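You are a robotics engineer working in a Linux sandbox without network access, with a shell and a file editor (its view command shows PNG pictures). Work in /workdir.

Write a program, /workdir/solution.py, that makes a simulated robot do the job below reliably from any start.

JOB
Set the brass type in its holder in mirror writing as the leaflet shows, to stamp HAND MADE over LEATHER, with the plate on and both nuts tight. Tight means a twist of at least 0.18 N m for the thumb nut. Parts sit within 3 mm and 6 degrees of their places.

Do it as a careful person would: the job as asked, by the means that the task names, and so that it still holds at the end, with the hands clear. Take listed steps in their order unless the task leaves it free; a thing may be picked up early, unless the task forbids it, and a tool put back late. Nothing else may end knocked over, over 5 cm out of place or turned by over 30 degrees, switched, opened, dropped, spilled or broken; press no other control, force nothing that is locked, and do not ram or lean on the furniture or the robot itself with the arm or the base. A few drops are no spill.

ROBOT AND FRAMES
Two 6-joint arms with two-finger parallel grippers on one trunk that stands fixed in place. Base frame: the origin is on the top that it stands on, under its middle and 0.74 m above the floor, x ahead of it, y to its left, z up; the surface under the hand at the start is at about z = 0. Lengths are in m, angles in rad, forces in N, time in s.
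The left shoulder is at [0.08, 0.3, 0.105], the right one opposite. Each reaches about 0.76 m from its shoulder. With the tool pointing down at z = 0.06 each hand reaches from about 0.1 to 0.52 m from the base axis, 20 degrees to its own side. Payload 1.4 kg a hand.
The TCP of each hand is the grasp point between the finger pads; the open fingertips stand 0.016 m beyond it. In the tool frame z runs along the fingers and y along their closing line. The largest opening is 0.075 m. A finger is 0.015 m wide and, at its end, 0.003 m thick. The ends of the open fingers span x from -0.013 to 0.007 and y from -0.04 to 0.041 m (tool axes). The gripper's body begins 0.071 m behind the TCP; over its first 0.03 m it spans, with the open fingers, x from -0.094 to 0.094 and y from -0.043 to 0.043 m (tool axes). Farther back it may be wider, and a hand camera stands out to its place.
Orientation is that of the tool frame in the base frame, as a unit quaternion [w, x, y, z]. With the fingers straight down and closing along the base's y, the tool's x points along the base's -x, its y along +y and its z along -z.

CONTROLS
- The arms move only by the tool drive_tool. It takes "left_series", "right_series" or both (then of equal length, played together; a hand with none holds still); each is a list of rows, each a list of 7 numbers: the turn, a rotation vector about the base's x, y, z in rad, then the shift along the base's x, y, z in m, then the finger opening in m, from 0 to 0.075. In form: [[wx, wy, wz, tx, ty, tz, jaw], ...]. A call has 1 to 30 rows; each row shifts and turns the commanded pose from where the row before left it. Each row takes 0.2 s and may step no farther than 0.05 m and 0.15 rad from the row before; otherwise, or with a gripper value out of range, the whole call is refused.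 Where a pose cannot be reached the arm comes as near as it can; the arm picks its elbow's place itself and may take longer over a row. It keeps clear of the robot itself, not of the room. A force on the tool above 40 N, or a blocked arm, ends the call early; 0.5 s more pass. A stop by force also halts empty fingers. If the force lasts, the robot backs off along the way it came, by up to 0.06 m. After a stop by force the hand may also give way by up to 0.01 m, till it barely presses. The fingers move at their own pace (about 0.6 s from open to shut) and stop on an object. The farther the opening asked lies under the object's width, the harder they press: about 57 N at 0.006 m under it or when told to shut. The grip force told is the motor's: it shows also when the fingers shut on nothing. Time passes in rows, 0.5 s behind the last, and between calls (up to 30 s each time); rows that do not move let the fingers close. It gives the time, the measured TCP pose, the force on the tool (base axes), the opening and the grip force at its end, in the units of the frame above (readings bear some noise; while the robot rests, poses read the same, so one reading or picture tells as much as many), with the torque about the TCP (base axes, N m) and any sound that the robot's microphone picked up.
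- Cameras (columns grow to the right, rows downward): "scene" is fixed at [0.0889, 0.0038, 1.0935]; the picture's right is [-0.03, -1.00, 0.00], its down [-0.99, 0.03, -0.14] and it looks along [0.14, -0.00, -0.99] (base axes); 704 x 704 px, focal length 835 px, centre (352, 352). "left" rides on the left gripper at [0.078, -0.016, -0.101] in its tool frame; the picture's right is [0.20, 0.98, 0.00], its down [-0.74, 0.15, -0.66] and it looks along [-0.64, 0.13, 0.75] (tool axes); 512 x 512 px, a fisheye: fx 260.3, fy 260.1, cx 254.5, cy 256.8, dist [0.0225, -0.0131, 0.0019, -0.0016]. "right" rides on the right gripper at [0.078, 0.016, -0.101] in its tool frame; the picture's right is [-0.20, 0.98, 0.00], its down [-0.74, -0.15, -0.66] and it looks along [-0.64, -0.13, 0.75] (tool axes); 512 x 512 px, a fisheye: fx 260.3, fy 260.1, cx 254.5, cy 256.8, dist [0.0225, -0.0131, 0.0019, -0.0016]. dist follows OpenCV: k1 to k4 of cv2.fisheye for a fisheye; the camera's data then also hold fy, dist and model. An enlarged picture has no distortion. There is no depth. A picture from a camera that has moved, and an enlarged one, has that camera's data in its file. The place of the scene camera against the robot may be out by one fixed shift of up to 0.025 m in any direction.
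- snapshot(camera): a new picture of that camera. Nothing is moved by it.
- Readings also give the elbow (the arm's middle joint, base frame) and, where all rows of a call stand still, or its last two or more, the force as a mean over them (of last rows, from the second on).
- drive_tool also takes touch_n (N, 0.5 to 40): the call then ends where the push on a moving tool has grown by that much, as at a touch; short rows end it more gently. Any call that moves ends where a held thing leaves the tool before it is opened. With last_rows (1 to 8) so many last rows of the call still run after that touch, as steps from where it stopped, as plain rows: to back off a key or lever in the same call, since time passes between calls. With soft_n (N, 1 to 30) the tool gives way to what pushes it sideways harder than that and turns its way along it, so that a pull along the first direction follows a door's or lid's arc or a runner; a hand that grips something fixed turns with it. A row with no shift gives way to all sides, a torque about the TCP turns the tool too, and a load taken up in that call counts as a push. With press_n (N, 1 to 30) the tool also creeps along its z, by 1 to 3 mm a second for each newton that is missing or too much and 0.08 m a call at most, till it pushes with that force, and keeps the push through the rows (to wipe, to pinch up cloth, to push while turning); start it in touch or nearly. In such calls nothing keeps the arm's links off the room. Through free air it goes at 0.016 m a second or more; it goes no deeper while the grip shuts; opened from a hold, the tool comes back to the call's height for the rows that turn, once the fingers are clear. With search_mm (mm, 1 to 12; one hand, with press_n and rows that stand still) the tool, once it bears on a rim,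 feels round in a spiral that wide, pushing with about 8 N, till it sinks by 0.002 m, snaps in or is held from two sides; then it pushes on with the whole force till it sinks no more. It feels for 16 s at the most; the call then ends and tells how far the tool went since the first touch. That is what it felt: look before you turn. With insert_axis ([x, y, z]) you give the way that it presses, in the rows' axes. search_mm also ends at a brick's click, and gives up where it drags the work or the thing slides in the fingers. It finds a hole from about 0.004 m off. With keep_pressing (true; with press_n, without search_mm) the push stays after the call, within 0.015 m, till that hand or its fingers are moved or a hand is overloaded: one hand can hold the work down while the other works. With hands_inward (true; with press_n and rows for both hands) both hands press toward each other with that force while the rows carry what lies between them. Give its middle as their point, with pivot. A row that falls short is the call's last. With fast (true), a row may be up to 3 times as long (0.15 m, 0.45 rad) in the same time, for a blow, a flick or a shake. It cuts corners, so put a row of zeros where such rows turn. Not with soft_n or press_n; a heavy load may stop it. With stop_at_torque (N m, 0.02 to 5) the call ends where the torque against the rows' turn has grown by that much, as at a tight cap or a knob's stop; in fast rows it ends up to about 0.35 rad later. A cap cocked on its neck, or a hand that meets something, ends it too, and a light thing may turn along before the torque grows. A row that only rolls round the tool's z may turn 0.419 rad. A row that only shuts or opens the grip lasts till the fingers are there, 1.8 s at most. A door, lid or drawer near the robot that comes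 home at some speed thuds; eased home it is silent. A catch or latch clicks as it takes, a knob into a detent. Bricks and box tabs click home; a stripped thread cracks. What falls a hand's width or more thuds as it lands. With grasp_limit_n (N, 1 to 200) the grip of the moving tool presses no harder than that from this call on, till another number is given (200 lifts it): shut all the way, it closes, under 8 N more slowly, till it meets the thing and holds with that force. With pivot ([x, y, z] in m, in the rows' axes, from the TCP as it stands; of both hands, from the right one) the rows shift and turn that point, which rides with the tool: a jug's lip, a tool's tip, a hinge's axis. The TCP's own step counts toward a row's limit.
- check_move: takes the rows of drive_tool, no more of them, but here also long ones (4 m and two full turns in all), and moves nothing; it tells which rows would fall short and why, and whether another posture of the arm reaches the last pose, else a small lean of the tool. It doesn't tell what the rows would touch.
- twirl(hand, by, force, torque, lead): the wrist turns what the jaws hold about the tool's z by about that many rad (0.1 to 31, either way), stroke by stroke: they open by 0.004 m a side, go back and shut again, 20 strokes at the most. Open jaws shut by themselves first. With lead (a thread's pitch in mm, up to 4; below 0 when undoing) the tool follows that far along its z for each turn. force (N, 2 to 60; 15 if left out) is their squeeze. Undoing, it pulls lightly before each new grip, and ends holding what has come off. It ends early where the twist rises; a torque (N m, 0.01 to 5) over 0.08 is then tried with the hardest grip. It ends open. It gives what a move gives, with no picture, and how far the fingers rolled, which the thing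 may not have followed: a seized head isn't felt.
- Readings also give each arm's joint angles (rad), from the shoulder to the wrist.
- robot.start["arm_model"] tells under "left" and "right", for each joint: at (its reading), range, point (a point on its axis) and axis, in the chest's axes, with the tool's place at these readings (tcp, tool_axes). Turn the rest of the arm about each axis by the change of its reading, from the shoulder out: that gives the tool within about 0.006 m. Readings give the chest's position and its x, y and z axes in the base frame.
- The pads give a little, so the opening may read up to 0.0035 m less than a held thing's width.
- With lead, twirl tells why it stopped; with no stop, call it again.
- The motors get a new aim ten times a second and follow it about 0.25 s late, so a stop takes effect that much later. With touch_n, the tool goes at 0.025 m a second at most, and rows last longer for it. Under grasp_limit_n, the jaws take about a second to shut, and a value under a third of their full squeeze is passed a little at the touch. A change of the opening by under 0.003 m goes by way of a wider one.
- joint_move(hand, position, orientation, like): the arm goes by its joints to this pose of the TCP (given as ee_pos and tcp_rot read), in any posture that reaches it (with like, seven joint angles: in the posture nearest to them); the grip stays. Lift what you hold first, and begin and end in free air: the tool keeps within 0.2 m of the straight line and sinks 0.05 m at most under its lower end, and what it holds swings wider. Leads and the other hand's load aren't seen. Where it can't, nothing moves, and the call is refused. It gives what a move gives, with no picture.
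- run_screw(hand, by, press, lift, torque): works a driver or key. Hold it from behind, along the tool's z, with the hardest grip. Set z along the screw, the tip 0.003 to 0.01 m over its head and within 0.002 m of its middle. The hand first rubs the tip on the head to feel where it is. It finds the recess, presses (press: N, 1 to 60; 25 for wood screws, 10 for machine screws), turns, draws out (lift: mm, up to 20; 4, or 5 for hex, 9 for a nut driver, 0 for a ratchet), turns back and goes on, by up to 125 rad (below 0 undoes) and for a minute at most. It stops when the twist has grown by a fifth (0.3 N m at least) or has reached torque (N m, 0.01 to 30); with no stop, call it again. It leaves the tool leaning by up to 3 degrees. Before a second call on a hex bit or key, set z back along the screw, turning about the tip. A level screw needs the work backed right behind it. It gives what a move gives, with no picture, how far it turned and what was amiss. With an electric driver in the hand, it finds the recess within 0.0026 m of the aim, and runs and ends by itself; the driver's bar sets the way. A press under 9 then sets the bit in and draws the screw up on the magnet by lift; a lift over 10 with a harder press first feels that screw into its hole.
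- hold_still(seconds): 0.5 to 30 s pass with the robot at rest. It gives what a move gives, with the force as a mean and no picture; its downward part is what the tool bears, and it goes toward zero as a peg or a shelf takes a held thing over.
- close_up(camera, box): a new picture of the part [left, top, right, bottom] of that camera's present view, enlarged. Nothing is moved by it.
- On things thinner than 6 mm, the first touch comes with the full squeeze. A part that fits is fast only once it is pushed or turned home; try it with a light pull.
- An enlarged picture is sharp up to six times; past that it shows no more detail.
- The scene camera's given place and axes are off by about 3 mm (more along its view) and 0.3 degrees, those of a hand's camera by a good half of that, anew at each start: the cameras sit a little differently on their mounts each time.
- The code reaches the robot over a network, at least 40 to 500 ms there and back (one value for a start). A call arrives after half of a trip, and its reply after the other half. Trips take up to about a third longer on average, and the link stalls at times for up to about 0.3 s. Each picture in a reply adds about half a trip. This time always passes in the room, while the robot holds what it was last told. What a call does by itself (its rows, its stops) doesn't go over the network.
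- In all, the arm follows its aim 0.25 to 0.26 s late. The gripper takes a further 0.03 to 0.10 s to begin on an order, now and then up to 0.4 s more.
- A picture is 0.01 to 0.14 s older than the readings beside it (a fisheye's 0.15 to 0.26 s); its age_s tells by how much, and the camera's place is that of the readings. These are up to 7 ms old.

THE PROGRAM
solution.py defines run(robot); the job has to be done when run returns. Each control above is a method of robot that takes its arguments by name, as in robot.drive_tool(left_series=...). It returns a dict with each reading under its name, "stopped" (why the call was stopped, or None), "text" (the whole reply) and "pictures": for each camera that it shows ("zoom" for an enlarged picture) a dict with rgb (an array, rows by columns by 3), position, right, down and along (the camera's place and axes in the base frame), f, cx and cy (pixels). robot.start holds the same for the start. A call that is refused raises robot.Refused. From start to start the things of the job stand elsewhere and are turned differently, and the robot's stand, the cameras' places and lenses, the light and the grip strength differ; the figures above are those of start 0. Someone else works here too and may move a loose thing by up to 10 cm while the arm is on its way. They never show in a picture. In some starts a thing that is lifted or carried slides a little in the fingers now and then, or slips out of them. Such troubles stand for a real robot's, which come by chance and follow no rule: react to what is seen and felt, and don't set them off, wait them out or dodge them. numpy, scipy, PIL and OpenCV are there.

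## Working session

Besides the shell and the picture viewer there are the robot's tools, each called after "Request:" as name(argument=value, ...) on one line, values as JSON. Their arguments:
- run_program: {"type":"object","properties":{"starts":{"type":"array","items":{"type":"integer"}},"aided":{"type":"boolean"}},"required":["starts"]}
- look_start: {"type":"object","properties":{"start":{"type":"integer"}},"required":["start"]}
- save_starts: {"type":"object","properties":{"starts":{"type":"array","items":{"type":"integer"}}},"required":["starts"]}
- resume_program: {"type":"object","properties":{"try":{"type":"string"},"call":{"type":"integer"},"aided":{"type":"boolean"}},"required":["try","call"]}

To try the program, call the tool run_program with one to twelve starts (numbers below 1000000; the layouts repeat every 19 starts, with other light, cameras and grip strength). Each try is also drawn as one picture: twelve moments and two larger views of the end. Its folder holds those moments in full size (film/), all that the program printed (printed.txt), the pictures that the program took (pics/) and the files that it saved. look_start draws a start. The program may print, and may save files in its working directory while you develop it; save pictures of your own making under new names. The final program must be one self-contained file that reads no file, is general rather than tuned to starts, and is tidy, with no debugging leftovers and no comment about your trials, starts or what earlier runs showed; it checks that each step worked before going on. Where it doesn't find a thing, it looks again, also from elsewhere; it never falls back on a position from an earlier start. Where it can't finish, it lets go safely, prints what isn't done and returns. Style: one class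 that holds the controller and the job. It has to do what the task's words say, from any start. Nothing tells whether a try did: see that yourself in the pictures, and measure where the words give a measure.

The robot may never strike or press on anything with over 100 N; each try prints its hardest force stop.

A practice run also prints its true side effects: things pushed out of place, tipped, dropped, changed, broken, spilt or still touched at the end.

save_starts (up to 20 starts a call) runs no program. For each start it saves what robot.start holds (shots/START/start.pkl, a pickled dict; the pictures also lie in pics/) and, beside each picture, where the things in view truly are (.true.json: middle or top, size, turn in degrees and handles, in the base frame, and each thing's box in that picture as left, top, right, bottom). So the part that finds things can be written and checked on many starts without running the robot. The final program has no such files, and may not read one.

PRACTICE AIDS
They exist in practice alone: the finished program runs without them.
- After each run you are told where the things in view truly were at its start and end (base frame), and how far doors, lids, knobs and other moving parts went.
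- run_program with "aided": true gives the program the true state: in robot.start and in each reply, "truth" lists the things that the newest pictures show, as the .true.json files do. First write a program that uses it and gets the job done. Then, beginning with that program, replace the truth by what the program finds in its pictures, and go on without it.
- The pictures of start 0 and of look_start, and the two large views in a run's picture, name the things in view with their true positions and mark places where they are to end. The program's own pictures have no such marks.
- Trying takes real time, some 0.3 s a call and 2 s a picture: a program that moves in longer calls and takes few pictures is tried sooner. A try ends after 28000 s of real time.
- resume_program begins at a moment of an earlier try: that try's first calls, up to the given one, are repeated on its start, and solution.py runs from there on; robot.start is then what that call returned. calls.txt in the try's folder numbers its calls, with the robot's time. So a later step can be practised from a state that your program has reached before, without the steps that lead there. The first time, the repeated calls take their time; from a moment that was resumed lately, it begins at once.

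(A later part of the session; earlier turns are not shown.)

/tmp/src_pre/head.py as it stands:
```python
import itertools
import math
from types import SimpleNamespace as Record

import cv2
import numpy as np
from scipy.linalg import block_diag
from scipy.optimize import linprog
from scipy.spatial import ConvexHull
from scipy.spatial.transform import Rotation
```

```bash
cd /workdir; cat src/head.py src/a_geom.py src/b_parts.py
```

```text
import itertools
import math
from types import SimpleNamespace as Record

import cv2
import numpy as np
from scipy import sparse
from scipy.linalg import block_diag
from scipy.optimize import linprog
from scipy.spatial import ConvexHull
from scipy.spatial.transform import Rotation


# ---------------------------------------------------------------- frames and solids

UP = np.array([0.0, 0.0, 1.0])
DOWN = np.diag([-1.0, 1.0, -1.0])       # the tool with its fingers straight down


def changed(record, **fields):
    return Record(**{**vars(record), **fields})


def turn(vector):
    return cv2.Rodrigues(np.asarray(vector, float))[0]


def turn_of(R):
    return Rotation.from_matrix(R).as_rotvec()


def rx(a):
    c, s = math.cos(a), math.sin(a)
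    return np.array([[1, 0, 0], [0, c, -s], [0, s, c]])


def ry(a):
    c, s = math.cos(a), math.sin(a)
    return np.array([[c, 0, s], [0, 1, 0], [-s, 0, c]])


def rz(a):
    c, s = math.cos(a), math.sin(a)
    return np.array([[c, -s, 0], [s, c, 0], [0, 0, 1]])


def pose(R=np.eye(3), p=(0, 0, 0)):
    T = np.eye(4)
    T[:3, :3], T[:3, 3] = R, p
    return T


def shift(x=0.0, y=0.0, z=0.0):
    return pose(p=(x, y, z))


def inv(T):
    return pose(T[:3, :3].T, -T[:3, :3].T @ T[:3, 3])


def apply(T, points):
    return np.asarray(points) @ T[:3, :3].T + T[:3, 3]


def twist(x):
    """The pose for a small shift and turn, six numbers."""
    return pose(turn(x[3:]), x[:3])


def twist_of(T):
    return np.r_[T[:3, 3], turn_of(T[:3, :3])]


def adjoint(T):
    """Carries a twist given in the frame T out into the frame that T is given in."""
    R, A = T[:3, :3], np.zeros((6, 6))
    A[:3, :3] = A[3:, 3:] = R
    A[:3, 3:] = np.cross(T[:3, 3], R.T).T
    return A


def spread(metres, degrees):
    """The covariance of a twist from its standard deviations."""
    return np.diag(np.r_[np.broadcast_to(metres, 3), np.radians(np.broadcast_to(degrees, 3))] ** 2)


def unit(v):
    return v / (np.linalg.norm(v, axis=-1, keepdims=True) + 1e-12)


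def apart(A, B):
    return float(np.linalg.norm(A[:3, 3] - B[:3, 3]))


def angle(a, b):
    return math.acos(np.clip(np.dot(a, b), -1, 1))


def swing(a, b):
    """The least turn that takes the direction a to b."""
    return turn(unit(np.cross(a, b)) * angle(a, b))


def directions(n):
    """That many directions spread evenly over the sphere, from the top down."""
    z, a = np.linspace(1, -1, 2 * n + 1)[1::2], np.arange(n) * np.pi * (3 - math.sqrt(5))
    return np.c_[np.sqrt(1 - z * z)[:, None] * np.c_[np.cos(a), np.sin(a)], z]


def hull(corners):
    """A convex solid, as the rows (normal, offset) of its faces."""
    return np.unique(ConvexHull(np.asarray(corners, float)).equations.round(7), axis=0)


def box_corners(x, y, z):
    return np.array(list(itertools.product(x, y, z)), float)


def box(x, y, z):
    return np.c_[np.r_[-np.eye(3), np.eye(3)], [x[0], y[0], z[0], -x[1], -y[1], -z[1]]]


def ring(radius, n=24, centre=(0, 0)):
    a = np.arange(n) * 2 * np.pi / n
    return np.c_[radius * np.cos(a), radius * np.sin(a)] + centre


def rectangle(half, centre=(0, 0)):
    return np.array([(-1, -1), (1, -1), (1, 1), (-1, 1)]) * half + centre


def at_height(outline, z):
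    return np.c_[outline, np.full(len(outline), z)]


def cylinder(radius, z, centre=(0, 0)):
    return hull(np.vstack([at_height(ring(radius * 1.04, 8, centre), h) for h in z]))


def placed(T, solids, grow=0.0):
    """The solids, given in the frame T, in the outer frame."""
    back = inv(T)
    return [s @ back - [0, 0, 0, grow] for s in solids]


def distance(solids, points):
    """How far each point is from the nearest solid (below zero inside one)."""
    least = np.full(np.shape(points)[:-1], np.inf)
    for s in solids:
        least = np.minimum(least, (points @ s[:, :3].T + s[:, 3]).max(-1))
    return least


def stacked(solids):
    """Many solids in one array, for gaps."""
    faces = max(map(len, solids))
    return np.array([np.resize(s, (faces, 4)) for s in solids], np.float32).transpose(1, 0, 2).copy()


def gaps(stack, points):
    """Like distance, for a stack of solids."""
    return (stack @ np.c_[points, np.ones(len(points))].T.astype(np.float32)).max(0).min(0)


def hidden(solids, points, eye):
    """Which points have one of the solids between them and the eye."""
    out = np.zeros(points.shape[:-1], bool)
    for s in solids:
        a = points @ s[:, :3].T + s[:, 3]
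        b = s[:, :3] @ eye + s[:, 3] - a
        t = -a / np.where(abs(b) < 1e-12, 1e-12, b)
        out |= np.where(b < 0, t, 0).max(-1) < np.where(b >= 0, t, 1).min(-1)
    return out


def loop(outline, z):
    return at_height(np.r_[outline, outline[:1]], z)


def sides(half, z, centre=(0, 0)):
    """The four sides of a rectangle, without its corners."""
    corners = loop(rectangle(half, centre), z)
    return [np.array([a, b]) + unit(np.array([b - a, a - b])) * 0.0008 for a, b in zip(corners, corners[1:])]


def edge_points(lines, step):
    """Points along the lines, with their directions and the number of the line that each is on."""
    points, along, owner = [], [], []
    for k, line in enumerate(lines):
        steps = np.diff(line, axis=0)
        ends = np.cumsum(np.linalg.norm(steps, axis=1))
        n = max(1, round(ends[-1] / step))
        s = (np.arange(n) + 0.5) / n * ends[-1]
        i = np.searchsorted(ends, s)
        along.append(unit(steps[i]))
        points.append(line[i + 1] - along[-1] * (ends[i] - s)[:, None])
        owner.append(np.full(n, k))
    return np.vstack(points), np.vstack(along), np.concatenate(owner)


def model(solids, step, sharp, blocks=(), radius=0.0, rods=(), sunk=(), openings=(), drawn=()):
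    """The edges of a part.

    Blocks have edges rounded by the radius, rods (an axis and a radius) show their two outlines,
    sunk edges show only through one of the openings at z = 0, and drawn ones only from well above.
    """
    rounded, middles = [], []
    for corners in (box_corners(*block) for block in blocks):
        for a, b in itertools.combinations(corners, 2):
            if (a != b).sum() == 1:
                rounded.append(np.array([a, b]) + unit(np.array([b - a, a - b])) * 0.001)
                middles.append(corners.mean(0))
    axes, radii = [axis for axis, _ in rods for _ in "+-"], [s * r for _, r in rods for s in (1, -1)]
    points, along, owner = edge_points([*rounded, *axes, *sharp, *sunk, *drawn], step)
    kind = np.searchsorted(np.cumsum([len(rounded), len(axes), len(sharp), len(sunk)]), owner, "right")
    bulge, k = np.zeros_like(points), kind == 0
    bulge[k] = radius * unit(np.sign(points[k] - np.reshape(middles, (-1, 3))[owner[k]]) * (along[k] == 0))
    aside = np.zeros((len(points), 1))
    aside[kind == 1, 0] = np.array(radii)[owner[kind == 1] - len(rounded)]
    shafts = [hull(np.r_[at_height(o, -1.0), at_height(o, 1.0)]) for o in openings]
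    nearest = np.argmin([distance([s], points) for s in shafts], axis=0) if shafts else 0
    return Record(points=points - (math.sqrt(2) - 1) * bulge, along=along, bulge=bulge, aside=aside, solids=solids,
                  cores=placed(np.eye(4), solids, -0.0004), shafts=shafts, shaft_of=np.where(kind == 3, nearest, -1),
                  drawn=kind == 4)


PER_POINT = ("points", "along", "bulge", "aside", "shaft_of", "drawn")


def without_edges(shape, unwanted):
    return changed(shape, **{name: getattr(shape, name)[~unwanted(shape.points)] for name in PER_POINT})


def with_edges(shape, lines, step, solids):
    """The shape with more sharp edges, and with more solids that hide some of them."""
    more = model(solids, step, lines) if lines else None
    names = PER_POINT if more else ()
    return changed(shape, cores=shape.cores + placed(np.eye(4), solids, -0.0004),
                   **{name: np.concatenate([getattr(shape, name), getattr(more, name)]) for name in names})
# ---------------------------------------------------------------- the parts

# The raised letters as seen from above, as outlines in tenths of a millimetre.
GLYPHS = {
    "A": ["-9 62 9 62 62 -62 36 -62 22 -28 -22 -28 -36 -62 -62 -62", "0 20 11 -5 -11 -5"],
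    "B": ["44 62 0 62 -19 57 -30 45 -34 29 -30 15 -21 4 -36 -5 -44 -25 -39 -44 -24 -58 -5 -62 44 -62",
          "20 39 3 39 -7 33 -7 21 3 13 20 13", "20 -10 -5 -10 -16 -18 -16 -31 -5 -38 20 -38"],
    "D": ["57 62 8 62 -20 56 -40 41 -52 21 -56 0 -52 -21 -40 -41 -20 -56 8 -62 57 -62",
          "33 39 5 39 -15 32 -27 16 -31 0 -27 -16 -15 -32 5 -39 33 -39"],
    "E": ["38 62 -38 62 -38 39 14 39 14 12 -35 12 -35 -11 14 -11 14 -39 -38 -39 -38 -62 38 -62"],
    "F": ["35 62 -35 62 -35 39 10 39 10 14 -35 14 -35 -9 10 -9 10 -62 35 -62"],
    "H": ["53 62 28 62 28 12 -28 12 -28 62 -53 62 -53 -62 -28 -62 -28 -11 28 -11 28 -62 53 -62"],
    "K": ["56 62 31 62 31 16 -11 62 -43 62 10 5 -56 -62 -19 -62 31 -8 31 -62 56 -62"],
    "L": ["38 62 13 62 13 -39 -38 -39 -38 -62 38 -62"],
    "M": ["60 62 35 62 0 18 -35 62 -60 62 -60 -62 -35 -62 -35 24 0 -19 35 24 35 -62 60 -62"],
    "N": ["57 62 36 62 -32 -20 -32 62 -57 62 -57 -62 -36 -62 32 20 32 -62 57 -62"],
    "R": ["49 62 10 62 -11 57 -23 43 -26 26 -21 8 -10 -3 -25 -21 -50 -62 -21 -62 0 -28 12 -15 24 -12 24 -62 49 -62",
          "24 39 8 38 -1 31 -1 20 8 12 24 11"],
    "T": ["53 62 -53 62 -53 39 -12 39 -12 -62 12 -62 12 39 53 39"],
    "*": ["0 63 -46 0 0 -63 46 0"]}
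OUTLINES = {letter: [np.array(o.split(), float).reshape(-1, 2) * 0.983e-4 for o in outlines]
            for letter, outlines in GLYPHS.items()}

# A piece of type: the origin is in its middle, z points to its face and y to the letter's head.
PIECE_BOTTOM, PIECE_FLANGE, PIECE_SHOULDER, PIECE_FACE = -0.0125, -0.0048, 0.01169, 0.0133
PIECE_BLOCKS = [((-0.00782, 0.00782), (-0.00981, 0.00981), (PIECE_BOTTOM, PIECE_FLANGE)),
                ((-0.0078, 0.0078), (-0.00785, 0.00785), (PIECE_FLANGE, PIECE_SHOULDER))]
LETTER_FIELD = box((-0.006, 0.006), (-0.006, 0.006), (PIECE_SHOULDER, PIECE_FACE))
PIECE_CORNERS = np.vstack([box_corners(*block) for block in PIECE_BLOCKS])
PIECES = {letter: without_edges(model([box(*block) for block in PIECE_BLOCKS], 0.001, [], PIECE_BLOCKS, 0.00062,
                                      drawn=sides((0.00729, 0.00729), PIECE_SHOULDER) + [loop(o, PIECE_FACE) for o in outlines]),
                                lambda p: (abs(p[:, 2] - PIECE_FLANGE) < 0.0005) & (abs(p[:, 1]) < 0.007) & (abs(p[:, 0]) > 0.007))
          for letter, outlines in {**OUTLINES, None: []}.items()}

# The holder: the origin is in the middle of its top, x runs along it and y toward the row with the gap.
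SPARES = "BFK"      # the leaflet says that these are left over
ROWS = {0.017: "HAND MADE"[::-1], -0.017: "*LEATHER*"[::-1]}
POCKETS = {(0.019 * (k - 4), y): letter for y, row in ROWS.items() for k, letter in enumerate(row) if letter != " "}
POCKET_HALF, POCKET_DEPTH = (0.0085, 0.0105), 0.008
STUDS, STUD_HEIGHT = [(-0.122, 0.0), (0.122, 0.0)], 0.013
HOLDER_HALF, HOLDER_THICKNESS = (0.14, 0.033), 0.017
HOLDER = model([box((-0.14, 0.14), (-0.033, 0.033), (-HOLDER_THICKNESS, 0))]
               + [cylinder(0.003, (0, STUD_HEIGHT - 0.001), c) for c in STUDS], 0.003,
               sides(HOLDER_HALF, 0) + sides(HOLDER_HALF, -HOLDER_THICKNESS)
               + [side for c in POCKETS for side in sides(POCKET_HALF, 0, c)]
               + [loop(ring(0.002, centre=c), STUD_HEIGHT) for c in STUDS],
               rods=[(at_height([c, c], (0.001, 0.011)), 0.003) for c in STUDS],
               sunk=[side for c in POCKETS for side in sides(POCKET_HALF, -POCKET_DEPTH, c)],
               openings=[rectangle(POCKET_HALF, c) for c in POCKETS])

MIDDLE_POCKET = model([], 0.001, sides(POCKET_HALF, 0, (0, -0.017))[::2])      # the row opposite has its gap here

# The plate: the origin is in the middle of its top.
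PLATE_HALF, PLATE_THICKNESS, WINDOW_HALF = (0.138, 0.0292), 0.004, (0.0855, 0.00915)
PLATE_BARS = [rectangle((0.138, 0.00785))] + [r for s in (1, -1) for r in (rectangle((0.02625, 0.0292), (s * 0.11175, 0)),
                                                                           rectangle((0.138, 0.0015), (0, s * 0.0277)))]
PLATE_OUTLINES = [rectangle(PLATE_HALF)] + [rectangle(WINDOW_HALF, (0, y)) for y in ROWS] \
    + [ring(0.0038, centre=c) for c in STUDS]
PLATE = model([hull(np.r_[at_height(bar, 0), at_height(bar, -PLATE_THICKNESS)]) for bar in PLATE_BARS], 0.003,
              [loop(o, z) for o in PLATE_OUTLINES for z in (0, -PLATE_THICKNESS)])

# A thumb nut: the origin is in its middle.
NUT_RADIUS, NUT_HALF = 0.01275, 0.0051
NUT_RIMS = [(NUT_RADIUS, 0.00425), (0.0119, NUT_HALF), (0.00395, NUT_HALF)]
NUT_CORNERS = np.vstack([at_height(ring(r), s * z) for r, z in NUT_RIMS[:2] for s in (1, -1)])
NUT = model([hull(NUT_CORNERS)], 0.0011, [loop(ring(r, 48), s * z) for r, z in NUT_RIMS for s in (1, -1)],
            rods=[(at_height([(0, 0)] * 2, (-0.004, 0.004)), NUT_RADIUS)])
NUT_KNURLED = with_edges(NUT, [at_height([xy, xy], (-0.004, 0.004)) for xy in ring(NUT_RADIUS)], 0.0011, [])
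NUT_FACES = without_edges(NUT, lambda p: abs(p[:, 2]) < 0.005)

# The slab that the work lies on: the origin is in the middle of its top, x runs along it.
SLAB_HALF, SLAB_TOP = (0.349, 0.1243), 0.012
SLAB = model([box((-0.35, 0.35), (-0.125, 0.125), (-SLAB_TOP, 0))], 0.008, sides(SLAB_HALF, 0))
BARS = [box((x - 0.004, x + 0.004), (0.035, 0.115), (0, 0.011)) for x in (-0.1, 0.1)]     # the plate starts on these
PLATE_ON_BARS = 0.027

# The leaflet's board: the origin is in the middle of its foot, x runs along the foot and y points behind it.
LEAFLET_LEAN = pose(rx(np.radians(-28)))
LEAFLET_CORNERS = apply(LEAFLET_LEAN, box_corners((-0.21, 0.21), (0.001,), (0, 0.305)))
LEAFLET = model([hull(np.r_[LEAFLET_CORNERS, box_corners((-0.21, 0.21), (0.29,), (0,))])], 0.008,
                [apply(LEAFLET_LEAN @ pose(rx(np.pi / 2)), side)
                 for half, middle in (((0.21, 0.1525), 0.1525), ((0.19, 0.044), 0.076), ((0.19, 0.045), 0.207))
                 for side in sides(half, 0, (0, middle))])

# The ways in which the small parts can lie at rest.
PIECE_RESTS = [np.eye(3), ry(np.pi / 2), rx(np.radians(97)), rx(np.pi)]
NUT_RESTS = [np.eye(3), rx(np.pi / 2)]
```

```bash
cd /workdir; cat src/c_vision.py src/d_arm.py
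```

```text
# ---------------------------------------------------------------- fitting models to pictures

def view_of(picture):
    """A picture with its camera; the camera's pose is the one that was read until it is corrected."""
    u, _, vt = np.linalg.svd(np.c_[picture["right"], picture["down"], picture["along"]])
    rgb, read = np.asarray(picture["rgb"]), pose(u @ vt, picture["position"])
    return Record(rgb=rgb, smooth=cv2.GaussianBlur(rgb.astype(np.float32), (0, 0), 0.7), size=np.array(rgb.shape[1::-1]),
                  read=read, pose=read, blockers=[], decoys=[], glare=True, dist=picture.get("dist"),
                  focal=np.array([picture["f"], picture.get("fy", picture["f"])]),
                  centre=np.array([picture["cx"], picture["cy"]]) - 0.5)


def pixels(view, points):
    points = (points - view.pose[:3, 3]) @ view.pose[:3, :3]
    xy, z = points[..., :2], points[..., 2:]
    if view.dist is None:
        return view.centre + view.focal * xy / np.maximum(z, 1e-3)
    r = np.linalg.norm(xy, axis=-1, keepdims=True) + 1e-12
    t = np.arctan2(r, z)
    return view.centre + view.focal * xy / r * t * np.polyval([*view.dist[::-1], 1], np.minimum(t, 1.3) ** 2)


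def in_view(view, uv, border=4):
    return ((uv > border) & (uv < view.size - border)).all(-1)


def in_sight(view, points, border=4):
    return in_view(view, pixels(view, points), border) & ~hidden(view.blockers, points, view.pose[:3, 3])


def covered(view, solids, points):
    """Which points are in line with one of the solids, before or behind it."""
    return hidden(solids, 2 * points - view.pose[:3, 3], view.pose[:3, 3])


def pixel_size(view, point):
    """The width of a pixel at this point, in metres."""
    return (point - view.pose[:3, 3]) @ view.pose[:3, 2] / view.focal[0]


def along_ray(view, point, z):
    """Where the ray through the point has the height z."""
    eye = view.pose[:3, 3]
    return eye + (point - eye) * (z - eye[2]) / (point[2] - eye[2])


def in_frame(view, T):
    """The view with the world moved by T."""
    return changed(view, pose=T @ view.pose, blockers=placed(T, view.blockers))


def sample(image, uv):
    uv = uv.astype(np.float32)
    return cv2.remap(image, uv[..., 0], uv[..., 1], cv2.INTER_LINEAR, borderMode=cv2.BORDER_REPLICATE)


def grid_on(plane, low, high, cell):
    """Points on a plane, in columns along its x and rows along its y."""
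    x, y = np.meshgrid(np.arange(low[0], high[0], cell), np.arange(low[1], high[1], cell))
    return apply(plane, np.dstack([x, y, 0 * x]))


def flatten(view, plane, low, high, cell, masks=()):
    """The picture laid out on a plane's grid, and which cells it shows past these solids."""
    points = grid_on(plane, low, high, cell)
    uv, blur = pixels(view, points), 0.4 * cell / max(pixel_size(view, points.mean((0, 1))), cell / 20)
    image = cv2.GaussianBlur(view.smooth, (0, 0), blur) if blur > 0.6 else view.smooth
    return sample(image, uv), in_view(view, uv, 1) & ~hidden(masks, points, view.pose[:3, 3])


def seen_edges(view, shape, T):
    """The model's edge points in sight, their directions, and how exactly each can be placed."""
    eye, bulge = apply(inv(T), view.pose[:3, 3]), shape.bulge
    across = unit(np.cross(shape.along, eye - shape.points))
    outward = (across * unit(bulge)).sum(1, keepdims=True)
    outline = abs(outward) > 0.7
    exact = (abs(outward[:, 0]) > 0.9) | ~bulge.any(1)      # beside a face seen edge-on, metal mirrors what is behind
    radius = np.linalg.norm(bulge, axis=1, keepdims=True)
    points = shape.points + outline * (radius * np.sign(outward) * across - bulge) + shape.aside * across
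    seen = ~hidden(shape.cores, points, eye) & (abs((unit(eye - points) * shape.along).sum(1)) < 0.97)
    seen &= ~shape.drawn | (unit(eye - points)[:, 2] > 0.2)
    for k, shaft in enumerate(shape.shafts):
        sunk = shape.shaft_of == k
        p = points[sunk]
        seen[sunk] = distance([shaft], p + (eye - p) * p[:, 2:] / (p[:, 2:] - eye[2])) < -0.0003
    seen[seen] = in_sight(view, apply(T, points[seen]))
    return points[seen], shape.along[seen], np.where(exact[seen], 1.0, 0.1)


def edge_maps(image, shown):
    """For eight directions, how clearly an edge runs that way at each cell (0 to 1)."""
    root = np.sqrt(image + 10)
    gx, gy = (cv2.Sobel(root, cv2.CV_32F, *d) / 4 for d in ((1, 0), (0, 1)))
    xx, xy, yy = (gx * gx).sum(2), (gx * gy).sum(2), (gy * gy).sum(2)
    shown = cv2.erode(shown.astype(np.uint8), np.ones((3, 3)))
    maps = []
    for a in np.arange(8) * np.pi / 8:
        lead = np.maximum(math.cos(2 * a) * (yy - xx) - 2 * math.sin(2 * a) * xy, 0)
        maps.append(cv2.GaussianBlur(shown * (lead / (xx + yy + 0.12)) ** 2, (0, 0), 0.8))
    return np.array(maps, np.float32)


def way_of(steps):
    """Which of the edge maps' directions each step has."""
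    return np.round(np.arctan2(steps[:, 1], steps[:, 0]) * 8 / np.pi).astype(int) % 8


def search(view, shape, poses, reach, cell, keep=4, most=120, alone=0.0, masks=()):
    """Slides each pose by up to reach, level with the first; gives the best few as (score, pose).

    With alone, a place scores by how much better it fits than those that far from it.
    """
    level, eye = shift(z=poses[0][2, 3]), view.pose[:3, 3]

    def drop(p):
        return (p + (eye - p) * (p[:, 2:] - level[2, 3]) / np.minimum(p[:, 2:] - eye[2], -0.01))[:, :2]

    drawn = []
    for T in poses:
        points, along, _ = seen_edges(view, shape, T)
        if len(points) >= 12:
            pick = np.linspace(0, len(points) - 1, min(most, len(points))).astype(int)
            p = drop(apply(T, points[pick]))
            d = drop(apply(T, points[pick] + 1e-4 * along[pick])) - p
            drawn.append((T, p, way_of(d)))
    if not drawn:
        return []
    n = int(reach / cell)
    spots = np.vstack([p for _, p, _ in drawn])
    low, high = spots.min(0) - n * cell, spots.max(0) + (n + 2) * cell
    if (high - low).max() > 1500 * cell:
        return []
    maps, found = edge_maps(*flatten(view, level, low, high, cell, masks)), []
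    for T, p, ways in drawn:
        scores = np.zeros((2 * n + 1, 2 * n + 1), np.float32)
        for way, (i, j) in zip(ways, np.round((p - low) / cell).astype(int)):
            scores += maps[way, j - n:j + n + 1, i - n:i + n + 1]
        stretch = (eye[2] - T[2, 3]) / (eye[2] - level[2, 3]) * cell
        if alone:
            m = round(alone / cell)
            wide = np.pad(cv2.dilate(scores, np.ones((3, 3))), m, "edge")
            scores -= np.max([wide[j:j + 2 * n + 1, i:i + 2 * n + 1]
                              for i, j in np.round(ring(m, 24, (m, m))).astype(int)], axis=0)
        _, score, _, (i, j) = cv2.minMaxLoc(scores)
        found.append((score / len(p), shift((i - n) * stretch, (j - n) * stretch) @ T))
    best, some = [], shape.points[::9]
    for score, T in sorted(found, key=lambda f: -f[0]):
        if len(best) < keep and all(abs(apply(T, some) - apply(B, some)).max() > 5 * cell for _, B in best):
            best.append((score, T))
    return best


def crowding(points, radius):
    """For each point, about how many of them lie within the radius."""
    return np.exp(-(np.linalg.norm(points[:, None] - points, axis=2) / radius) ** 2).sum(1)


def evidence(view, shape, T):
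    """The length of the model's edges that the picture shows, less that of the missing ones, in points.

    Edges that overlap count once, and those in line with a decoy half.
    """
    points, along, exact = seen_edges(view, shape, T)
    offset, clear, _, _ = measure_edges(view, T, points, along, exact, 0.0003)
    found = (abs(offset) < 0.0003 + 0.0002 * (1 - exact)) * np.minimum(clear / 0.3, 1)
    points = apply(T, points)
    crowd = crowding(pixels(view, points), 0.0008 / pixel_size(view, T[:3, 3])) * (1 + covered(view, view.decoys, points))
    return float(((1.6 * found - 0.6) / crowd).sum())


def measure_edges(view, T, points, along, exact, width):
    """For each point: how far off the nearest edge lies (m), how clear and exact it is, and how a twist moves it."""
    if not len(points):
        return np.zeros(0), np.zeros(0), np.zeros(0), np.zeros((0, 6))
    uv = pixels(view, apply(T, points))
    slope = np.stack([pixels(view, apply(T, points + 1e-6 * e)) - uv for e in np.eye(3)], 2) * 1e6
    tangent = unit(np.einsum("nij,nj->ni", slope, along))
    normal = tangent[:, ::-1] * [-1, 1]
    pull = np.einsum("ni,nij->nj", normal, slope)
    size = pixel_size(view, apply(T, points.mean(0)))
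    sigma = max(width / size, 1.0)
    step = max(0.5, sigma / 5)
    s = np.arange(-14, 15) * step
    line = uv[:, None] + s[:, None] * normal[:, None]
    profile = sum(sample(view.smooth, line + k * step * tangent[:, None]) for k in (-3, -1, 1, 3)) / 4
    rise = np.linalg.norm(profile[:, 2:] - profile[:, :-2], axis=2)
    strength = rise[:, 1:-1] / np.sqrt(profile[:, 2:-2].max(2) + 10)
    peak = (rise[:, 1:-1] >= rise[:, :-2]) & (rise[:, 1:-1] > rise[:, 2:])
    clear = peak * strength ** 2 / (strength ** 2 + 0.5 ** 2)
    k, n = (clear * np.exp(-0.5 * (s[2:-2] / sigma) ** 2)).argmax(1), np.arange(len(uv))
    a, b, c = rise[n, k], rise[n, k + 1], rise[n, k + 2]
    offset = s[k + 2] + step * np.clip(0.5 * (a - c) / np.minimum(a - 2 * b + c, -1e-6), -1, 1)
    return offset * size, clear[n, k], exact, np.c_[pull, np.cross(points, pull)] * size


def refine(views, shape, T, prior, width, expected=None):
    """Draws the model on to the edges in the views, from up to about width away.

    prior is the covariance of the pose round expected. Gives the pose, its covariance
    and the share of the model's edges that were found.
    """
    expected = T if expected is None else expected
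    fine = max(0.00018, min(pixel_size(v, T[:3, 3]) for v in views))
    widths, stiffness = np.geomspace(max(width, fine), fine, 5), np.linalg.inv(prior)
    for w in [widths[0], *widths, fine]:
        offset, clear, exact, J = map(np.concatenate,
                                      zip(*(measure_edges(v, T, *seen_edges(v, shape, T), w) for v in views)))
        if len(offset) < 12:
            return Record(pose=T, cov=prior, share=0.0, count=0)
        x, away = np.zeros(6), twist_of(inv(T) @ expected)
        for _ in range(4):
            trust = clear * (exact if w < 0.0005 else 1) / (1 + ((offset - J @ x) / (0.7 * w)) ** 2) ** 2 / w ** 2
            information = J.T @ (J * trust[:, None]) + stiffness
            x = np.linalg.solve(information, J.T @ (trust * offset) + stiffness @ away)
        T = T @ twist(x)
    found = (abs(offset - J @ x) < 1.2 * fine + 0.0003 * (1 - exact)) * np.minimum(clear / 0.3, 1)
    return Record(pose=T, cov=np.linalg.inv(information), share=float(found.mean()), count=len(offset))


def best_of(fits):
    return max(fits, key=lambda fit: fit.share, default=Record(share=0.0))


def upright_spread(T, metres, degrees):
    """A covariance given along the world's axes, for a part with the pose T."""
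    A = adjoint(pose(T[:3, :3].T))
    return A @ spread(metres, degrees) @ A.T


def sighted_spread(view, T, across, along, degrees):
    """A covariance given across and along the line of sight, for a part with the pose T."""
    A = adjoint(pose(T[:3, :3].T @ swing(UP, unit(view.pose[:3, 3] - T[:3, 3]))))
    return A @ spread((across, across, along), degrees) @ A.T
# ---------------------------------------------------------------- the arms
# Joint angles are zero with the upper arm upright, the forearm level and the fingers down.

SIDE = {"left": 1, "right": -1}
LINKS = np.array([(0.06, 0.3, 0.064), (0.02, 0, 0.041), (0, 0, 0.264), (0.245, 0, 0.06), (0, 0, -0.074), (0, 0, 0)])
JOINT_TURNS = (rz, ry, ry, ry, rx, rz)
WRIST_TO_TCP = np.array([-0.0441, 0, -0.1663])
LOWEST = np.array([-2.58, -1.536, -1.536, -3.107, -1.536, -2.059])
HIGHEST = np.array([2.58, 2.059, 1.483, -0.035, 1.536, 2.059])
EASY_REACH = np.maximum(LOWEST + 0.1, (-9, -9, -0.9, -9, -9, -9)), HIGHEST - 0.1
# How far the true arm may be from its readings: joint zeros, sag, its base, its camera's mount.
JOINT_ERROR, SAG, BASE_ERROR, MOUNT_ERROR = slice(0, 6), slice(6, 9), slice(9, 15), slice(15, 21)
ERROR_SPREAD = np.r_[[0.035] * 6, [0.02] * 3, [0.018] * 3, [0.02] * 3, [0.0015] * 3, [0.004] * 3]


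def joint_frames(side, q):
    """The places of the six joints, and the tool's pose."""
    R, p, places = np.eye(3), np.zeros(3), []
    for link, joint_turn, a in zip(LINKS * [1, side, 1], JOINT_TURNS, q):
        p = p + R @ link
        R = R @ joint_turn(a)
        places.append(p)
    return np.array(places), pose(R @ DOWN, p + R @ WRIST_TO_TCP)


def joint_angles(side, T):
    """The joint angles for a pose of the tool; beyond its reach, those of the stretched arm."""
    M = T[:3, :3] @ DOWN
    x, y, z = T[:3, 3] - M @ WRIST_TO_TCP - (0.06, 0.3 * side, 0.105)
    heading = math.atan2(y, x)
    N = rz(-heading) @ M
    pitch = math.atan2(N[0, 2], N[2, 2])
    r, z = math.hypot(x, y) - 0.02 + 0.074 * math.sin(pitch), z + 0.074 * math.cos(pitch)
    upper, fore = 0.264, math.hypot(0.245, 0.06)
    bend = math.acos(min(1, max(-1, (r * r + z * z - upper ** 2 - fore ** 2) / (2 * upper * fore))))
    shoulder = math.atan2(r, z) - math.atan2(fore * math.sin(bend), upper + fore * math.cos(bend))
    elbow = bend - math.atan2(0.245, 0.06)
    return np.array([heading, shoulder, elbow, pitch - shoulder - elbow, math.asin(-N[1, 2]),
                     math.atan2(N[1, 0], N[1, 1])])


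def joint_error(q, error):
    """How far the joints truly are from their readings q."""
    pitch = q[1] + q[2] + q[3]
    hand = -0.15 * math.sin(pitch)
    forearm = 0.245 * math.cos(q[1] + q[2]) + 0.06 * math.sin(q[1] + q[2]) + hand
    levers = np.array([0.264 * math.sin(q[1]) + forearm - 0.35, forearm - 0.2, hand])
    return error[JOINT_ERROR] + np.r_[0, error[SAG] * levers, 0, 0]


def true_tool(arm, q, error=None):
    error = arm.error if error is None else error
    return twist(error[BASE_ERROR]) @ joint_frames(arm.side, q + joint_error(q, error))[1]


def true_camera(arm, q, error=None):
    error = arm.error if error is None else error
    return true_tool(arm, q, error) @ arm.mount @ twist(error[MOUNT_ERROR])


def readings_for(arm, T):
    """The joint readings at which the tool truly has the pose T."""
    q = joint_angles(arm.side, arm.from_world @ T)
    return q - joint_error(q, arm.error)


def leeway(q):
    """How far the arm is from its nearest limit, in rad."""
    return min((q - LOWEST).min(), (HIGHEST - q).min(), q[2] + 1.0)


def slopes(function, x):
    """A function's value and its derivatives."""
    value = function(x)
    return value, np.transpose([function(x + 1e-6 * e) - value for e in np.eye(len(x))]) * 1e6


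def sighting_error(arm, q, mark, seen, x):
    """The twist between a landmark as seen and as the arm's and the landmark's errors x have it."""
    return twist_of(inv(seen) @ inv(true_camera(arm, q, x[:-6])) @ mark.pose @ twist(x[-6:]))


def solve_arm(arm, marks, sightings):
    """Sets the arm's errors from sightings of landmarks; tells which of the sightings agree with them."""
    n = len(ERROR_SPREAD)
    prior = block_diag(np.diag(ERROR_SPREAD ** -2.0), *[np.linalg.inv(m.cov) for m in marks])
    x = np.r_[arm.error, np.zeros(6 * len(marks))]
    for tolerance in (1e6, 1e4, 300, 60, 20, 20):
        information, pull, agree = prior.copy(), -prior @ x, []
        for q, k, fit in sightings:
            slots = np.r_[:n, n + 6 * k:n + 6 * k + 6]
            error, J = slopes(lambda y: sighting_error(arm, q, marks[k], fit.pose, y), x[slots])
            A = adjoint(inv(fit.pose) @ inv(arm.mount))
            weight = np.linalg.inv(16 * fit.cov + A @ spread(0.0005, 0.15) @ A.T)
            agree.append(error @ weight @ error < 40)
            weight /= 1 + error @ weight @ error / tolerance
            information[np.ix_(slots, slots)] += J.T @ weight @ J
            pull[slots] -= J.T @ weight @ error
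        x += np.linalg.solve(information, pull)
    arm.error, arm.from_world = x[:n], inv(twist(x[BASE_ERROR]))
    return agree
```

```bash
cd /workdir; cat src/e_find.py
```

```text
# ---------------------------------------------------------------- finding the parts

AT_REST = ((0.003, 0.003, 0.001), (0.8, 0.8, 6))     # the doubt (m, degrees) about a part on a known floor
FROM_HAND = ((0.004, 0.004, 0.002), (1, 1, 6))
ASKEW = (0.006, 8)
HEIGHTS = np.arange(0.008, 0.062, 0.0075)       # at which the middle of a part that lies askew is looked for
MM, TEMPLATE_HALF = 0.001, 19


def resting(corners, R, xy, floor):
    """The pose of a part with the turn R that stands on the floor."""
    return pose(R, (*xy[:2], floor - (corners @ R[2]).min()))


def headings(R, span, step):
    return [rz(a) @ R for a in np.radians(np.arange(0, span, step))]


def levelled(T):
    """The nearest pose with its z straight up."""
    return pose(swing(T[:3, 2], UP) @ T[:3, :3], T[:3, 3])


def beyond(T, half, points):
    """How far the points lie outside a rectangle round the pose T (below zero inside it)."""
    return (abs(apply(inv(T), points)[..., :2]) - half).max(-1)


def glyph_images(cell=0.0004, half=0.0068):
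    n, images = round(2 * half / cell), {}
    for letter, outlines in OUTLINES.items():
        image = np.zeros((8 * n, 8 * n), np.float32)
        cv2.fillPoly(image, [np.round((o + half) / cell * 8).astype(np.int32) for o in outlines], 1.0)
        images[letter] = cv2.GaussianBlur(cv2.resize(image, (n, n), interpolation=cv2.INTER_AREA), (0, 0), 0.8)
    return images


GLYPH_IMAGES = glyph_images()


def read_letter(view, T):
    """The letters that a piece's face may bear, as (likeness, letter, pose), the likeliest first."""
    found = []
    for quarter in range(4):
        turned = T @ pose(rz(quarter * np.pi / 2))
        face, _ = flatten(view, turned @ shift(z=PIECE_FACE), (-0.0078, -0.0078), (0.0079, 0.0079), 0.0004)
        bright, yellow = face[..., 0] + face[..., 1], np.sqrt(np.maximum(face[..., 0] - face[..., 2], 0) + 4)
        found += [(max(float(cv2.matchTemplate(shade, glyph, cv2.TM_CCOEFF_NORMED).max()) for shade in (bright, yellow)),
                   letter, turned) for letter, glyph in GLYPH_IMAGES.items()]
    return sorted(found, key=lambda f: -f[0])


def legible(guesses):
    """Whether the first of these guesses is a good match, and clearly better than any other letter."""
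    likeness, letter, _ = guesses[0]
    return likeness > max(0.76, next(other for other, rival, _ in guesses if rival != letter) + 0.035)


def brassiness(view, image):
    """How much each colour is like brass (0 to 1); where the view allows for glare, pale colours count too."""
    red, green, blue = np.moveaxis(image, -1, 0)
    yellow = (red - blue) / (red + green + blue + 40) * (green > 0.6 * red)
    if view.glare:
        return np.maximum((yellow - 0.02) / 0.05, (np.minimum(red, green) - 200) / 25).clip(0, 1)
    return ((yellow - 0.07) / 0.07).clip(0, 1)


def colours(view, points):
    return sample(view.smooth, pixels(view, points)[None])[0]


def brass_spots(view, z, masks, faces=()):
    """The middles, at the height z, of the piece-sized patches of brass in the view's part of the table.

    Brass on the masks does not count, but for more of it on the faces than a letter accounts for.
    """
    cell = 0.002
    brass, shown = flatten(changed(view, smooth=brassiness(view, view.smooth)), shift(z=z), view.low, view.high, cell)
    masked, on_face = (hidden(solids, grid_on(shift(z=z), view.low, view.high, cell), view.pose[:3, 3]) for solids in (masks, faces))
    brass = shown * np.where(masked, (2 * brass - 1) * on_face, brass)
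    near, around = cv2.GaussianBlur(brass, (0, 0), 3), cv2.blur(brass, (41, 41))
    j, i = np.nonzero((near == cv2.dilate(near, np.ones((7, 7)))) & (near > 0.2) & (around < 0.45))
    return at_height(np.c_[i, j] * cell + view.low, z)[np.argsort(-near[j, i])]


def brass_match(view, T):
    """How much of a piece's outline is filled with brass, and how much of the strip round it."""
    inside = apply(T, box_corners(*[np.linspace(-h, h, 5) for h in (0.0065, 0.0065, 0.0105)]))
    around = apply(T, box_corners(*[np.linspace(-h, h, 7) for h in (0.0105, 0.0115, 0.015)]))
    around = around[~covered(view, placed(T, PIECES[None].solids, 0.001) + view.decoys, around)]
    shown = [points[in_sight(view, points)] for points in (inside, around)]
    return [float(brassiness(view, colours(view, points)).mean()) if len(points) else 0.0 for points in shown]


def end_doubt(view, T):
    """How much the colour of the end that shows tells against a piece's pose: its foot is all brass, its face not."""
    facing = unit(apply(inv(T), view.pose[:3, 3]))[2]
    points = apply(T, box_corners(*[np.linspace(-0.006, 0.006, 7)] * 2, (PIECE_FACE if facing > 0 else PIECE_BOTTOM,)))
    shade = colours(view, points[shown]) if (shown := in_sight(view, points)).sum() > 20 and abs(facing) > 0.2 else None
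    if shade is None:
        return 0.0
    dim, bright = np.percentile(shade[:, 0] - shade[:, 2], (15, 85))
    mottled = np.interp((bright - dim) / (abs(bright) + 8), (0.3, 0.6), (0, 1))
    return 0.25 * (1 - mottled if facing > 0 else mottled) + np.interp(facing, (0.5, 0.7), (0, 0.07))


def fit_piece(view, T, prior, width):
    """Fits a piece near the pose T, with its letter if that can be read; its score tells how well."""
    fit = changed(refine([view], PIECES[None], T, upright_spread(T, *prior), width), letter=None)
    faced = fit.pose[:3, 2] @ unit(view.pose[:3, 3] - T[:3, 3]) > 0.35 and fit.share > 0.4
    if faced and legible(guesses := read_letter(view, fit.pose)):
        likeness, letter, _ = guesses[0]
        fit = changed(best_of(refine([view], PIECES[letter], B, upright_spread(B, *prior), width / 2)
                              for other, same, B in guesses[:4] if same == letter and other > likeness - 0.05), letter=letter)
    inside, outside = brass_match(view, fit.pose)
    fit.score = fit.share * min(1, inside / 0.3) * min(1, fit.count / 80) + 0.3 * (inside - 1) - 0.6 * outside \
        + (0.2 if fit.letter else -end_doubt(view, fit.pose))
    return fit


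def knurling(view, T):
    """How clearly a nut that is seen edge-on shows stripes across its rim, as an addition to its score."""
    facing = unit(apply(inv(T), view.pose[:3, 3]))
    if abs(facing[2]) > 0.37:
        return 0.0
    a = math.atan2(facing[1], facing[0]) + np.linspace(-0.9, 0.9, 48)
    rim = [at_height(NUT_RADIUS * np.c_[np.cos(a), np.sin(a)], z) for z in np.linspace(-0.003, 0.003, 5)]
    shade = np.sqrt(sample(view.smooth, pixels(view, apply(T, rim))).mean(2) + 10)
    stripes = np.median(abs(np.median(shade - cv2.blur(shade, (7, 1)), axis=0)))
    return float(np.interp(stripes, (0.03, 0.1, 0.3), (-0.4, 0, 0.15)))


def fit_nut(view, T, prior, width):
    """Fits a nut near the pose T; its score tells how well, and how free of colour its upper half is."""
    fit = refine([view], NUT, T, upright_spread(T, *prior), width)
    upper = apply(fit.pose, at_height(ring(0.008), 0)) + 0.003 * UP
    colour = np.median(colours(view, upper), axis=0)
    tint = float(np.ptp(colour) / (colour.sum() + 40))
    faces = refine([view], NUT_FACES, fit.pose, spread(0.0003, 0.5), 0)        # glare drowns the outer rim
    share = max(fit.share, 0.5 * (fit.share + faces.share) if faces.count > 75 else 0)
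    fit.letter, fit.score = None, share * min(1, fit.count / 80) - 4 * max(0, tint - 0.09) + knurling(view, fit.pose)
    return fit


def floor_under(slab, points):
    return np.where(beyond(slab, SLAB_HALF, points) < 0, SLAB_TOP, 0.0)


def unsupported(kind, T, slab, floor):
    """How far a part on this floor would reach into the slab, or have its middle beyond the slab's edge."""
    if floor:
        return beyond(slab, SLAB_HALF, T[:3, 3])
    return -beyond(slab, SLAB_HALF, apply(T, kind.corners)).min()


def part_at(view, kind, spot, slab, reach, prior):
    """The piece or nut at rest on the slab or the mat that shows near this spot."""
    cell = max(min(pixel_size(view, spot), 0.0007), 0.0004, reach / 40)
    best = Record(score=-1.0)
    for turns in kind.turns:
        for floor in (0.0, SLAB_TOP):
            poses = [resting(kind.corners, R, along_ray(view, spot, floor + 0.01), floor) for R in turns]
            if unsupported(kind, poses[0], slab, floor) < reach + 0.005:
                for _, T in search(view, kind.shape, poses, reach, cell, 2, 80):
                    fit = kind.fit(view, T, prior, 2 * cell)
                    fit.score -= np.interp(unsupported(kind, fit.pose, slab, floor), (0.002, 0.008), (0, 0.3))
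                    best = max(best, fit, key=lambda fit: fit.score)
        if best.score > 0.85 and best.letter:
            break
    return best


def tumble_templates(kind):
    """For each of the kind's tumbles a row, with cells of a millimetre: its edges by direction, its sides and its face."""
    size = np.full(2, 2 * TEMPLATE_HALF + 1)
    above = Record(pose=pose(np.diag([1, -1, -1]), 0.17 * UP), dist=None, focal=(170, -170), centre=TEMPLATE_HALF,
                   size=size + 9, blockers=[])
    rows = []
    for T in map(pose, kind.tumbles):
        points, along, _ = seen_edges(above, NUT_KNURLED if kind is NUT_KIND else kind.shape, T)
        uv, ahead = (pixels(above, apply(T, p)) for p in (points, points + 1e-4 * along))
        layers = np.zeros((10, *size), np.float32)
        np.add.at(layers, (way_of(ahead - uv), *np.round(uv).astype(int).T[::-1]), 1 / crowding(uv, 0.8))
        face = at_height(rectangle((0.0075, 0.0075)), PIECE_SHOULDER) * (T[2, 2] > 0.1)
        for layer, corners in zip(layers[8:], (kind.corners, face)):
            cv2.fillConvexPoly(layer, cv2.convexHull(np.int32(8 * pixels(above, apply(T, corners)))), 1.0, shift=3)
        layers[8] -= layers[9]
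        rows.append(sparse.csr_matrix(layers.ravel()))
    return sparse.vstack(rows)


def tumble_search(view, kind, middle, reach):
    """The poses round the middle, turned any way, that match the picture's edges and its brass best, as (score, pose)."""
    kind.templates = tumble_templates(kind) if kind.templates is None else kind.templates
    n, plane = round(reach / MM), pose(swing(UP, unit(view.pose[:3, 3] - middle)), middle)
    grid = (plane, np.full(2, -TEMPLATE_HALF - n) * MM, np.full(2, TEMPLATE_HALF + n + 0.5) * MM, MM)
    image, shown = flatten(view, *grid, view.blockers)
    brass, odd = brassiness(view, image), ~covered(view, view.decoys, grid_on(*grid))
    colour = np.array([np.minimum(2 * brass - 1, 0.2 + odd), 0.6 * brass * odd]) * 0.06 * (kind is PIECE_KIND)
    layers = np.float32(np.r_[edge_maps(image, shown) * (0.6 + 0.4 * odd) - 0.12, colour] * shown)
    windows = np.lib.stride_tricks.sliding_window_view(layers, (2 * n + 1, 2 * n + 1), (1, 2))
    scores = kind.templates @ windows.reshape(-1, (2 * n + 1) ** 2)
    j, i = np.divmod(scores.argmax(1), 2 * n + 1)
    return [(scores[k].max(), plane @ pose(kind.tumbles[k], ((i[k] - n) * MM, (j[k] - n) * MM, 0)))
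            for k in np.argsort(-scores.max(1))[:60]]


def part_askew(view, kind, eye, spot, reach):
    """The piece or nut, turned any way, that shows near the ray from the eye through the spot."""
    view, ground = changed(view, glare=False), placed(np.eye(4), view.ground, 0.004)

    def footing(T):
        """One if a part with this pose would rest on something, and less if it would hang in the air or be inside."""
        below = hidden(ground, T[:3, 3] - 0.012 * UP, T[:3, 3])
        return 1.0 if below and distance(view.ground, T[:3, 3]) > 0.0015 else 0.65

    middles = [m for m in (eye + np.outer((HEIGHTS - eye[2]) / (spot[2] - eye[2]), spot - eye)) if in_view(view, pixels(view, m))]
    found = [(score * footing(T), T) for middle in middles for score, T in tumble_search(view, kind, middle, reach)]
    starts, best = [], Record(score=-1.0, worth=0.0)
    for _, T in sorted(found, key=lambda f: -f[0]):
        if len(starts) < 24 and not any(alike(kind, T, B) for B in starts):
            starts.append(T)
            fit = kind.fit(view, T, ASKEW, 0.0018)
            fit.worth = worth_of(view, kind, fit) * footing(fit.pose)
            best = fit if fit.worth > max(best.worth, 25) else best
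    return best


def worth_of(view, kind, fit):
    """How much of the picture a part's fit explains, and how well."""
    return evidence(view, PIECES[fit.letter] if kind is PIECE_KIND else kind.shape, fit.pose) * max(0.0, fit.score)


def alike(kind, A, B):
    """Whether a piece or a nut looks much the same in the two poses."""
    same = np.diag(A[:3, :3].T @ B[:3, :3])
    return apart(A, B) < 0.015 and (min(abs(same[0]), same[2]) if kind is PIECE_KIND else abs(same[2])) > 0.94


def nut_spots(view, z):
    """The places at the height z in the view's part of the table that show a nut's outline, as (score, place)."""
    found, bare, size = [], changed(view, blockers=[]), view.high - view.low
    counts = np.ceil(size / 0.09).astype(int)
    for middle in at_height((np.argwhere(np.ones(counts)) + 0.5) / counts * size + view.low, z):
        for turns in NUT_KIND.turns:
            poses = [pose(R, middle) for R in turns]
            found += search(bare, NUT, poses, 0.05, max(0.0007, pixel_size(view, middle)), 2, 70, alone=0.011)
    return [(score, T[:3, 3]) for score, T in found if score > 0.1 and in_sight(view, T[None, :3, 3] + 0.005 * UP)[0]]


def part_for(kind, fit, askew=False):
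    return Record(kind=kind, pose=fit.pose, letter=fit.letter, askew=askew, seen_close=False)


def outlines_of(parts, grow):
    return [s for part in parts for s in placed(part.pose, part.kind.shape.solids, grow)]


def rival_of(view, kind, fit, slab):
    """The other kind of small part, and its fit in the same place."""
    other = NUT_KIND if kind is PIECE_KIND else PIECE_KIND
    return other, part_at(view, other, fit.pose[:3, 3], slab, 0.01, AT_REST)


def small_parts(views, slab):
    """The pieces and nuts that the views show at rest on the slab or the mat."""
    parts = []

    def add(view, kind, spot, reach):
        if not covered(view, outlines_of(parts, 0.003), spot[None])[0]:
            fit = part_at(view, kind, spot, slab, reach, AT_REST)
            if fit.score > kind.least_score and not fit.letter:
                kind, fit = max((kind, fit), rival_of(view, kind, fit, slab), key=lambda found: found[1].score)
            if fit.score > kind.least_score + 0.1 and all(apart(fit.pose, p.pose) > 0.015 for p in parts):
                parts.append(part_for(kind, fit))

    for view in views:
        for spot in brass_spots(view, 0.02, view.blockers):
            add(view, PIECE_KIND, spot, 0.014)
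    spots = [(score, spot, view) for view in views for score, spot in nut_spots(view, 0.012)]
    for score, spot, view in sorted(spots, key=lambda s: -s[0])[:40]:
        add(view, NUT_KIND, spot, 0.005)
    return parts


def stray_parts(view, kind):
    """The part of this kind, if any, that the view shows best askew or on top of something, other than its decoys."""
    if kind is PIECE_KIND:
        spots = brass_spots(changed(view, glare=False), 0.0, view.decoys, view.faces)
    else:
        spots = [spot for _, spot in sorted(nut_spots(view, 0.022) + nut_spots(view, 0.042), key=lambda s: -s[0])
                 if not covered(view, view.decoys, spot)]
    fits = [part_askew(view, kind, view.pose[:3, 3], spot, 0.011) for spot in spots[:4]]
    note("askew", kind.name, [(spot.round(3).tolist(), "%.2f %.0f" % (fit.score, fit.worth)) for spot, fit in zip(spots, fits)])
    fits = [fit for fit in fits if fit.score > kind.least_score + 0.05 and distance(view.decoys, fit.pose[:3, 3]) > 0.001]
    return [changed(part_for(kind, fit, askew=True), seen_from=view.pose[:3, 3])
            for fit in sorted(fits, key=lambda fit: fit.worth)[-1:]]


def find_slab(view):
    """The slab, as high or low as it seems to the camera."""
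    poses = [pose(rz(np.radians(a)), (0.33, 0, SLAB_TOP + dz)) for dz in (0, -0.015, 0.015) for a in range(-110, -69)]
    return best_of(refine([view], SLAB, T, spread(0.015, (0.1, 0.1, 2)), 0.006)
                   for _, T in search(view, SLAB, poses, 0.25, 0.004))


def find_leaflet(view, slab):
    poses = [slab @ pose(rz(np.radians(a)), (0, 0.18, -SLAB_TOP)) for a in range(-15, 16)]
    return best_of(refine([view], LEAFLET, T, spread((0.02, 0.02, 0.001), (0.5, 0.2, 2)), 0.005)
                   for _, T in search(view, LEAFLET, poses, 0.15, 0.004))


def bedded(view, slab, T):
    """The holder that shows at T, as it comes to rest on the slab, the mat or both."""
    bottom = box_corners(np.linspace(-0.14, 0.14, 57), np.linspace(-0.033, 0.033, 9), (0,))
    for _ in range(2):
        T = levelled(T)
        points = apply(T, bottom)
        plane = linprog([0, 0, 1], -at_height((points - T[:3, 3])[:, :2], 1), -floor_under(slab, points),
                        bounds=(None, None)).x
        T = pose(swing(UP, unit(np.r_[-plane[:2], 1])) @ T[:3, :3], along_ray(view, T[:3, 3], plane[2] + HOLDER_THICKNESS))
    return T


def find_long_part(view, tiles, shape, slab, span, rest=shift(z=0.027)):
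    """The fits of the holder or the plate that lie about as high and as tilted as the pose rest."""
    fits = []
    poses = [pose(R, (*slab[:2, 3], rest[2, 3])) for R in headings(rest[:3, :3], 180, 1.5)]
    for _, T in search(changed(view, blockers=[]), shape, poses, 0.36, 0.003, 8, masks=view.blockers):
        coarse = refine([view], shape, T, spread((0.01, 0.01, 0.008), (3, 4, 2)), 0.004)
        near = [tile for tile in tiles if in_view(tile, pixels(tile, apply(coarse.pose, shape.points))).mean() > 0.15]
        for R in headings(np.eye(3), span, 180) if near and coarse.share > 0.3 else ():
            B = coarse.pose @ pose(R)
            fits.append(refine(near, shape, B, spread((0.01, 0.01, 0.005), (3, 4, 2)), 0.0015))
            fits[-1].views = near
    return [fit for fit in fits if fit.count > 0.2 * len(shape.points)]


def still_there(views, shape, T):
    fit = refine(views, shape, T, spread(0.003, 0.7), 0.002)
    return fit.share > 0.75 and fit.count > 0.2 * len(shape.points) and apart(fit.pose, T) < 0.005


def find_near(view, shape, T, metres, degrees, tries):
    """A large part that is about that far from the pose T."""
    guesses = np.r_[np.zeros((1, 4)), np.random.default_rng(0).normal(size=(tries, 4))]
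    poses = [shift(z=metres * g[0]) @ T @ pose(turn(np.radians(degrees) * g[1:])) for g in guesses]
    cell = max(pixel_size(view, T[:3, 3]), metres / 8)
    return best_of(refine([view], shape, B, spread(metres, degrees), 2.5 * cell, T)
                   for _, B in search(view, shape, poses, 3 * metres, cell, 2 + tries // 40))


def find_plate(view, tiles, slab):
    """The plate, on its bars or wherever else it has come to lie; or None."""
    for rest in (shift(z=0.027), shift(z=0.045), pose(rx(0.4), 0.028 * UP), pose(rx(-0.4), 0.028 * UP)):
        fit = best_of(fit for fit in find_long_part(view, tiles, PLATE, slab, 180, rest) if blueness(view, fit.pose) > 0.12)
        note("plate", round(fit.share, 2), fit.share and fit.pose[:3, 3].round(3))
        if fit.share > 0.6:
            plate = part_for(PLATE_KIND, changed(fit, letter=None), angle(fit.pose[:3, 2], UP) > 0.04)
            plate.on_bars = not plate.askew and apart(fit.pose, slab @ shift(y=0.075, z=0.015)) < 0.025
            if plate.on_bars:
                plate.pose = levelled(pose(fit.pose[:3, :3], along_ray(view, fit.pose[:3, 3], PLATE_ON_BARS)))
            return plate
    return None


def blueness(view, T):
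    """How blue the plate's middle bar is, if it has the pose T."""
    red, green, blue = colours(view, apply(T, box_corners(np.linspace(-0.1, 0.1, 15), (0,), (0,)))).T
    return float(np.median((blue - red) / (red + green + blue + 40)))


def fit_plate(view, T, prior, width):
    fit = refine([view], PLATE, T, upright_spread(T, *prior), width)
    fit.letter, fit.score = None, fit.share
    return fit
```

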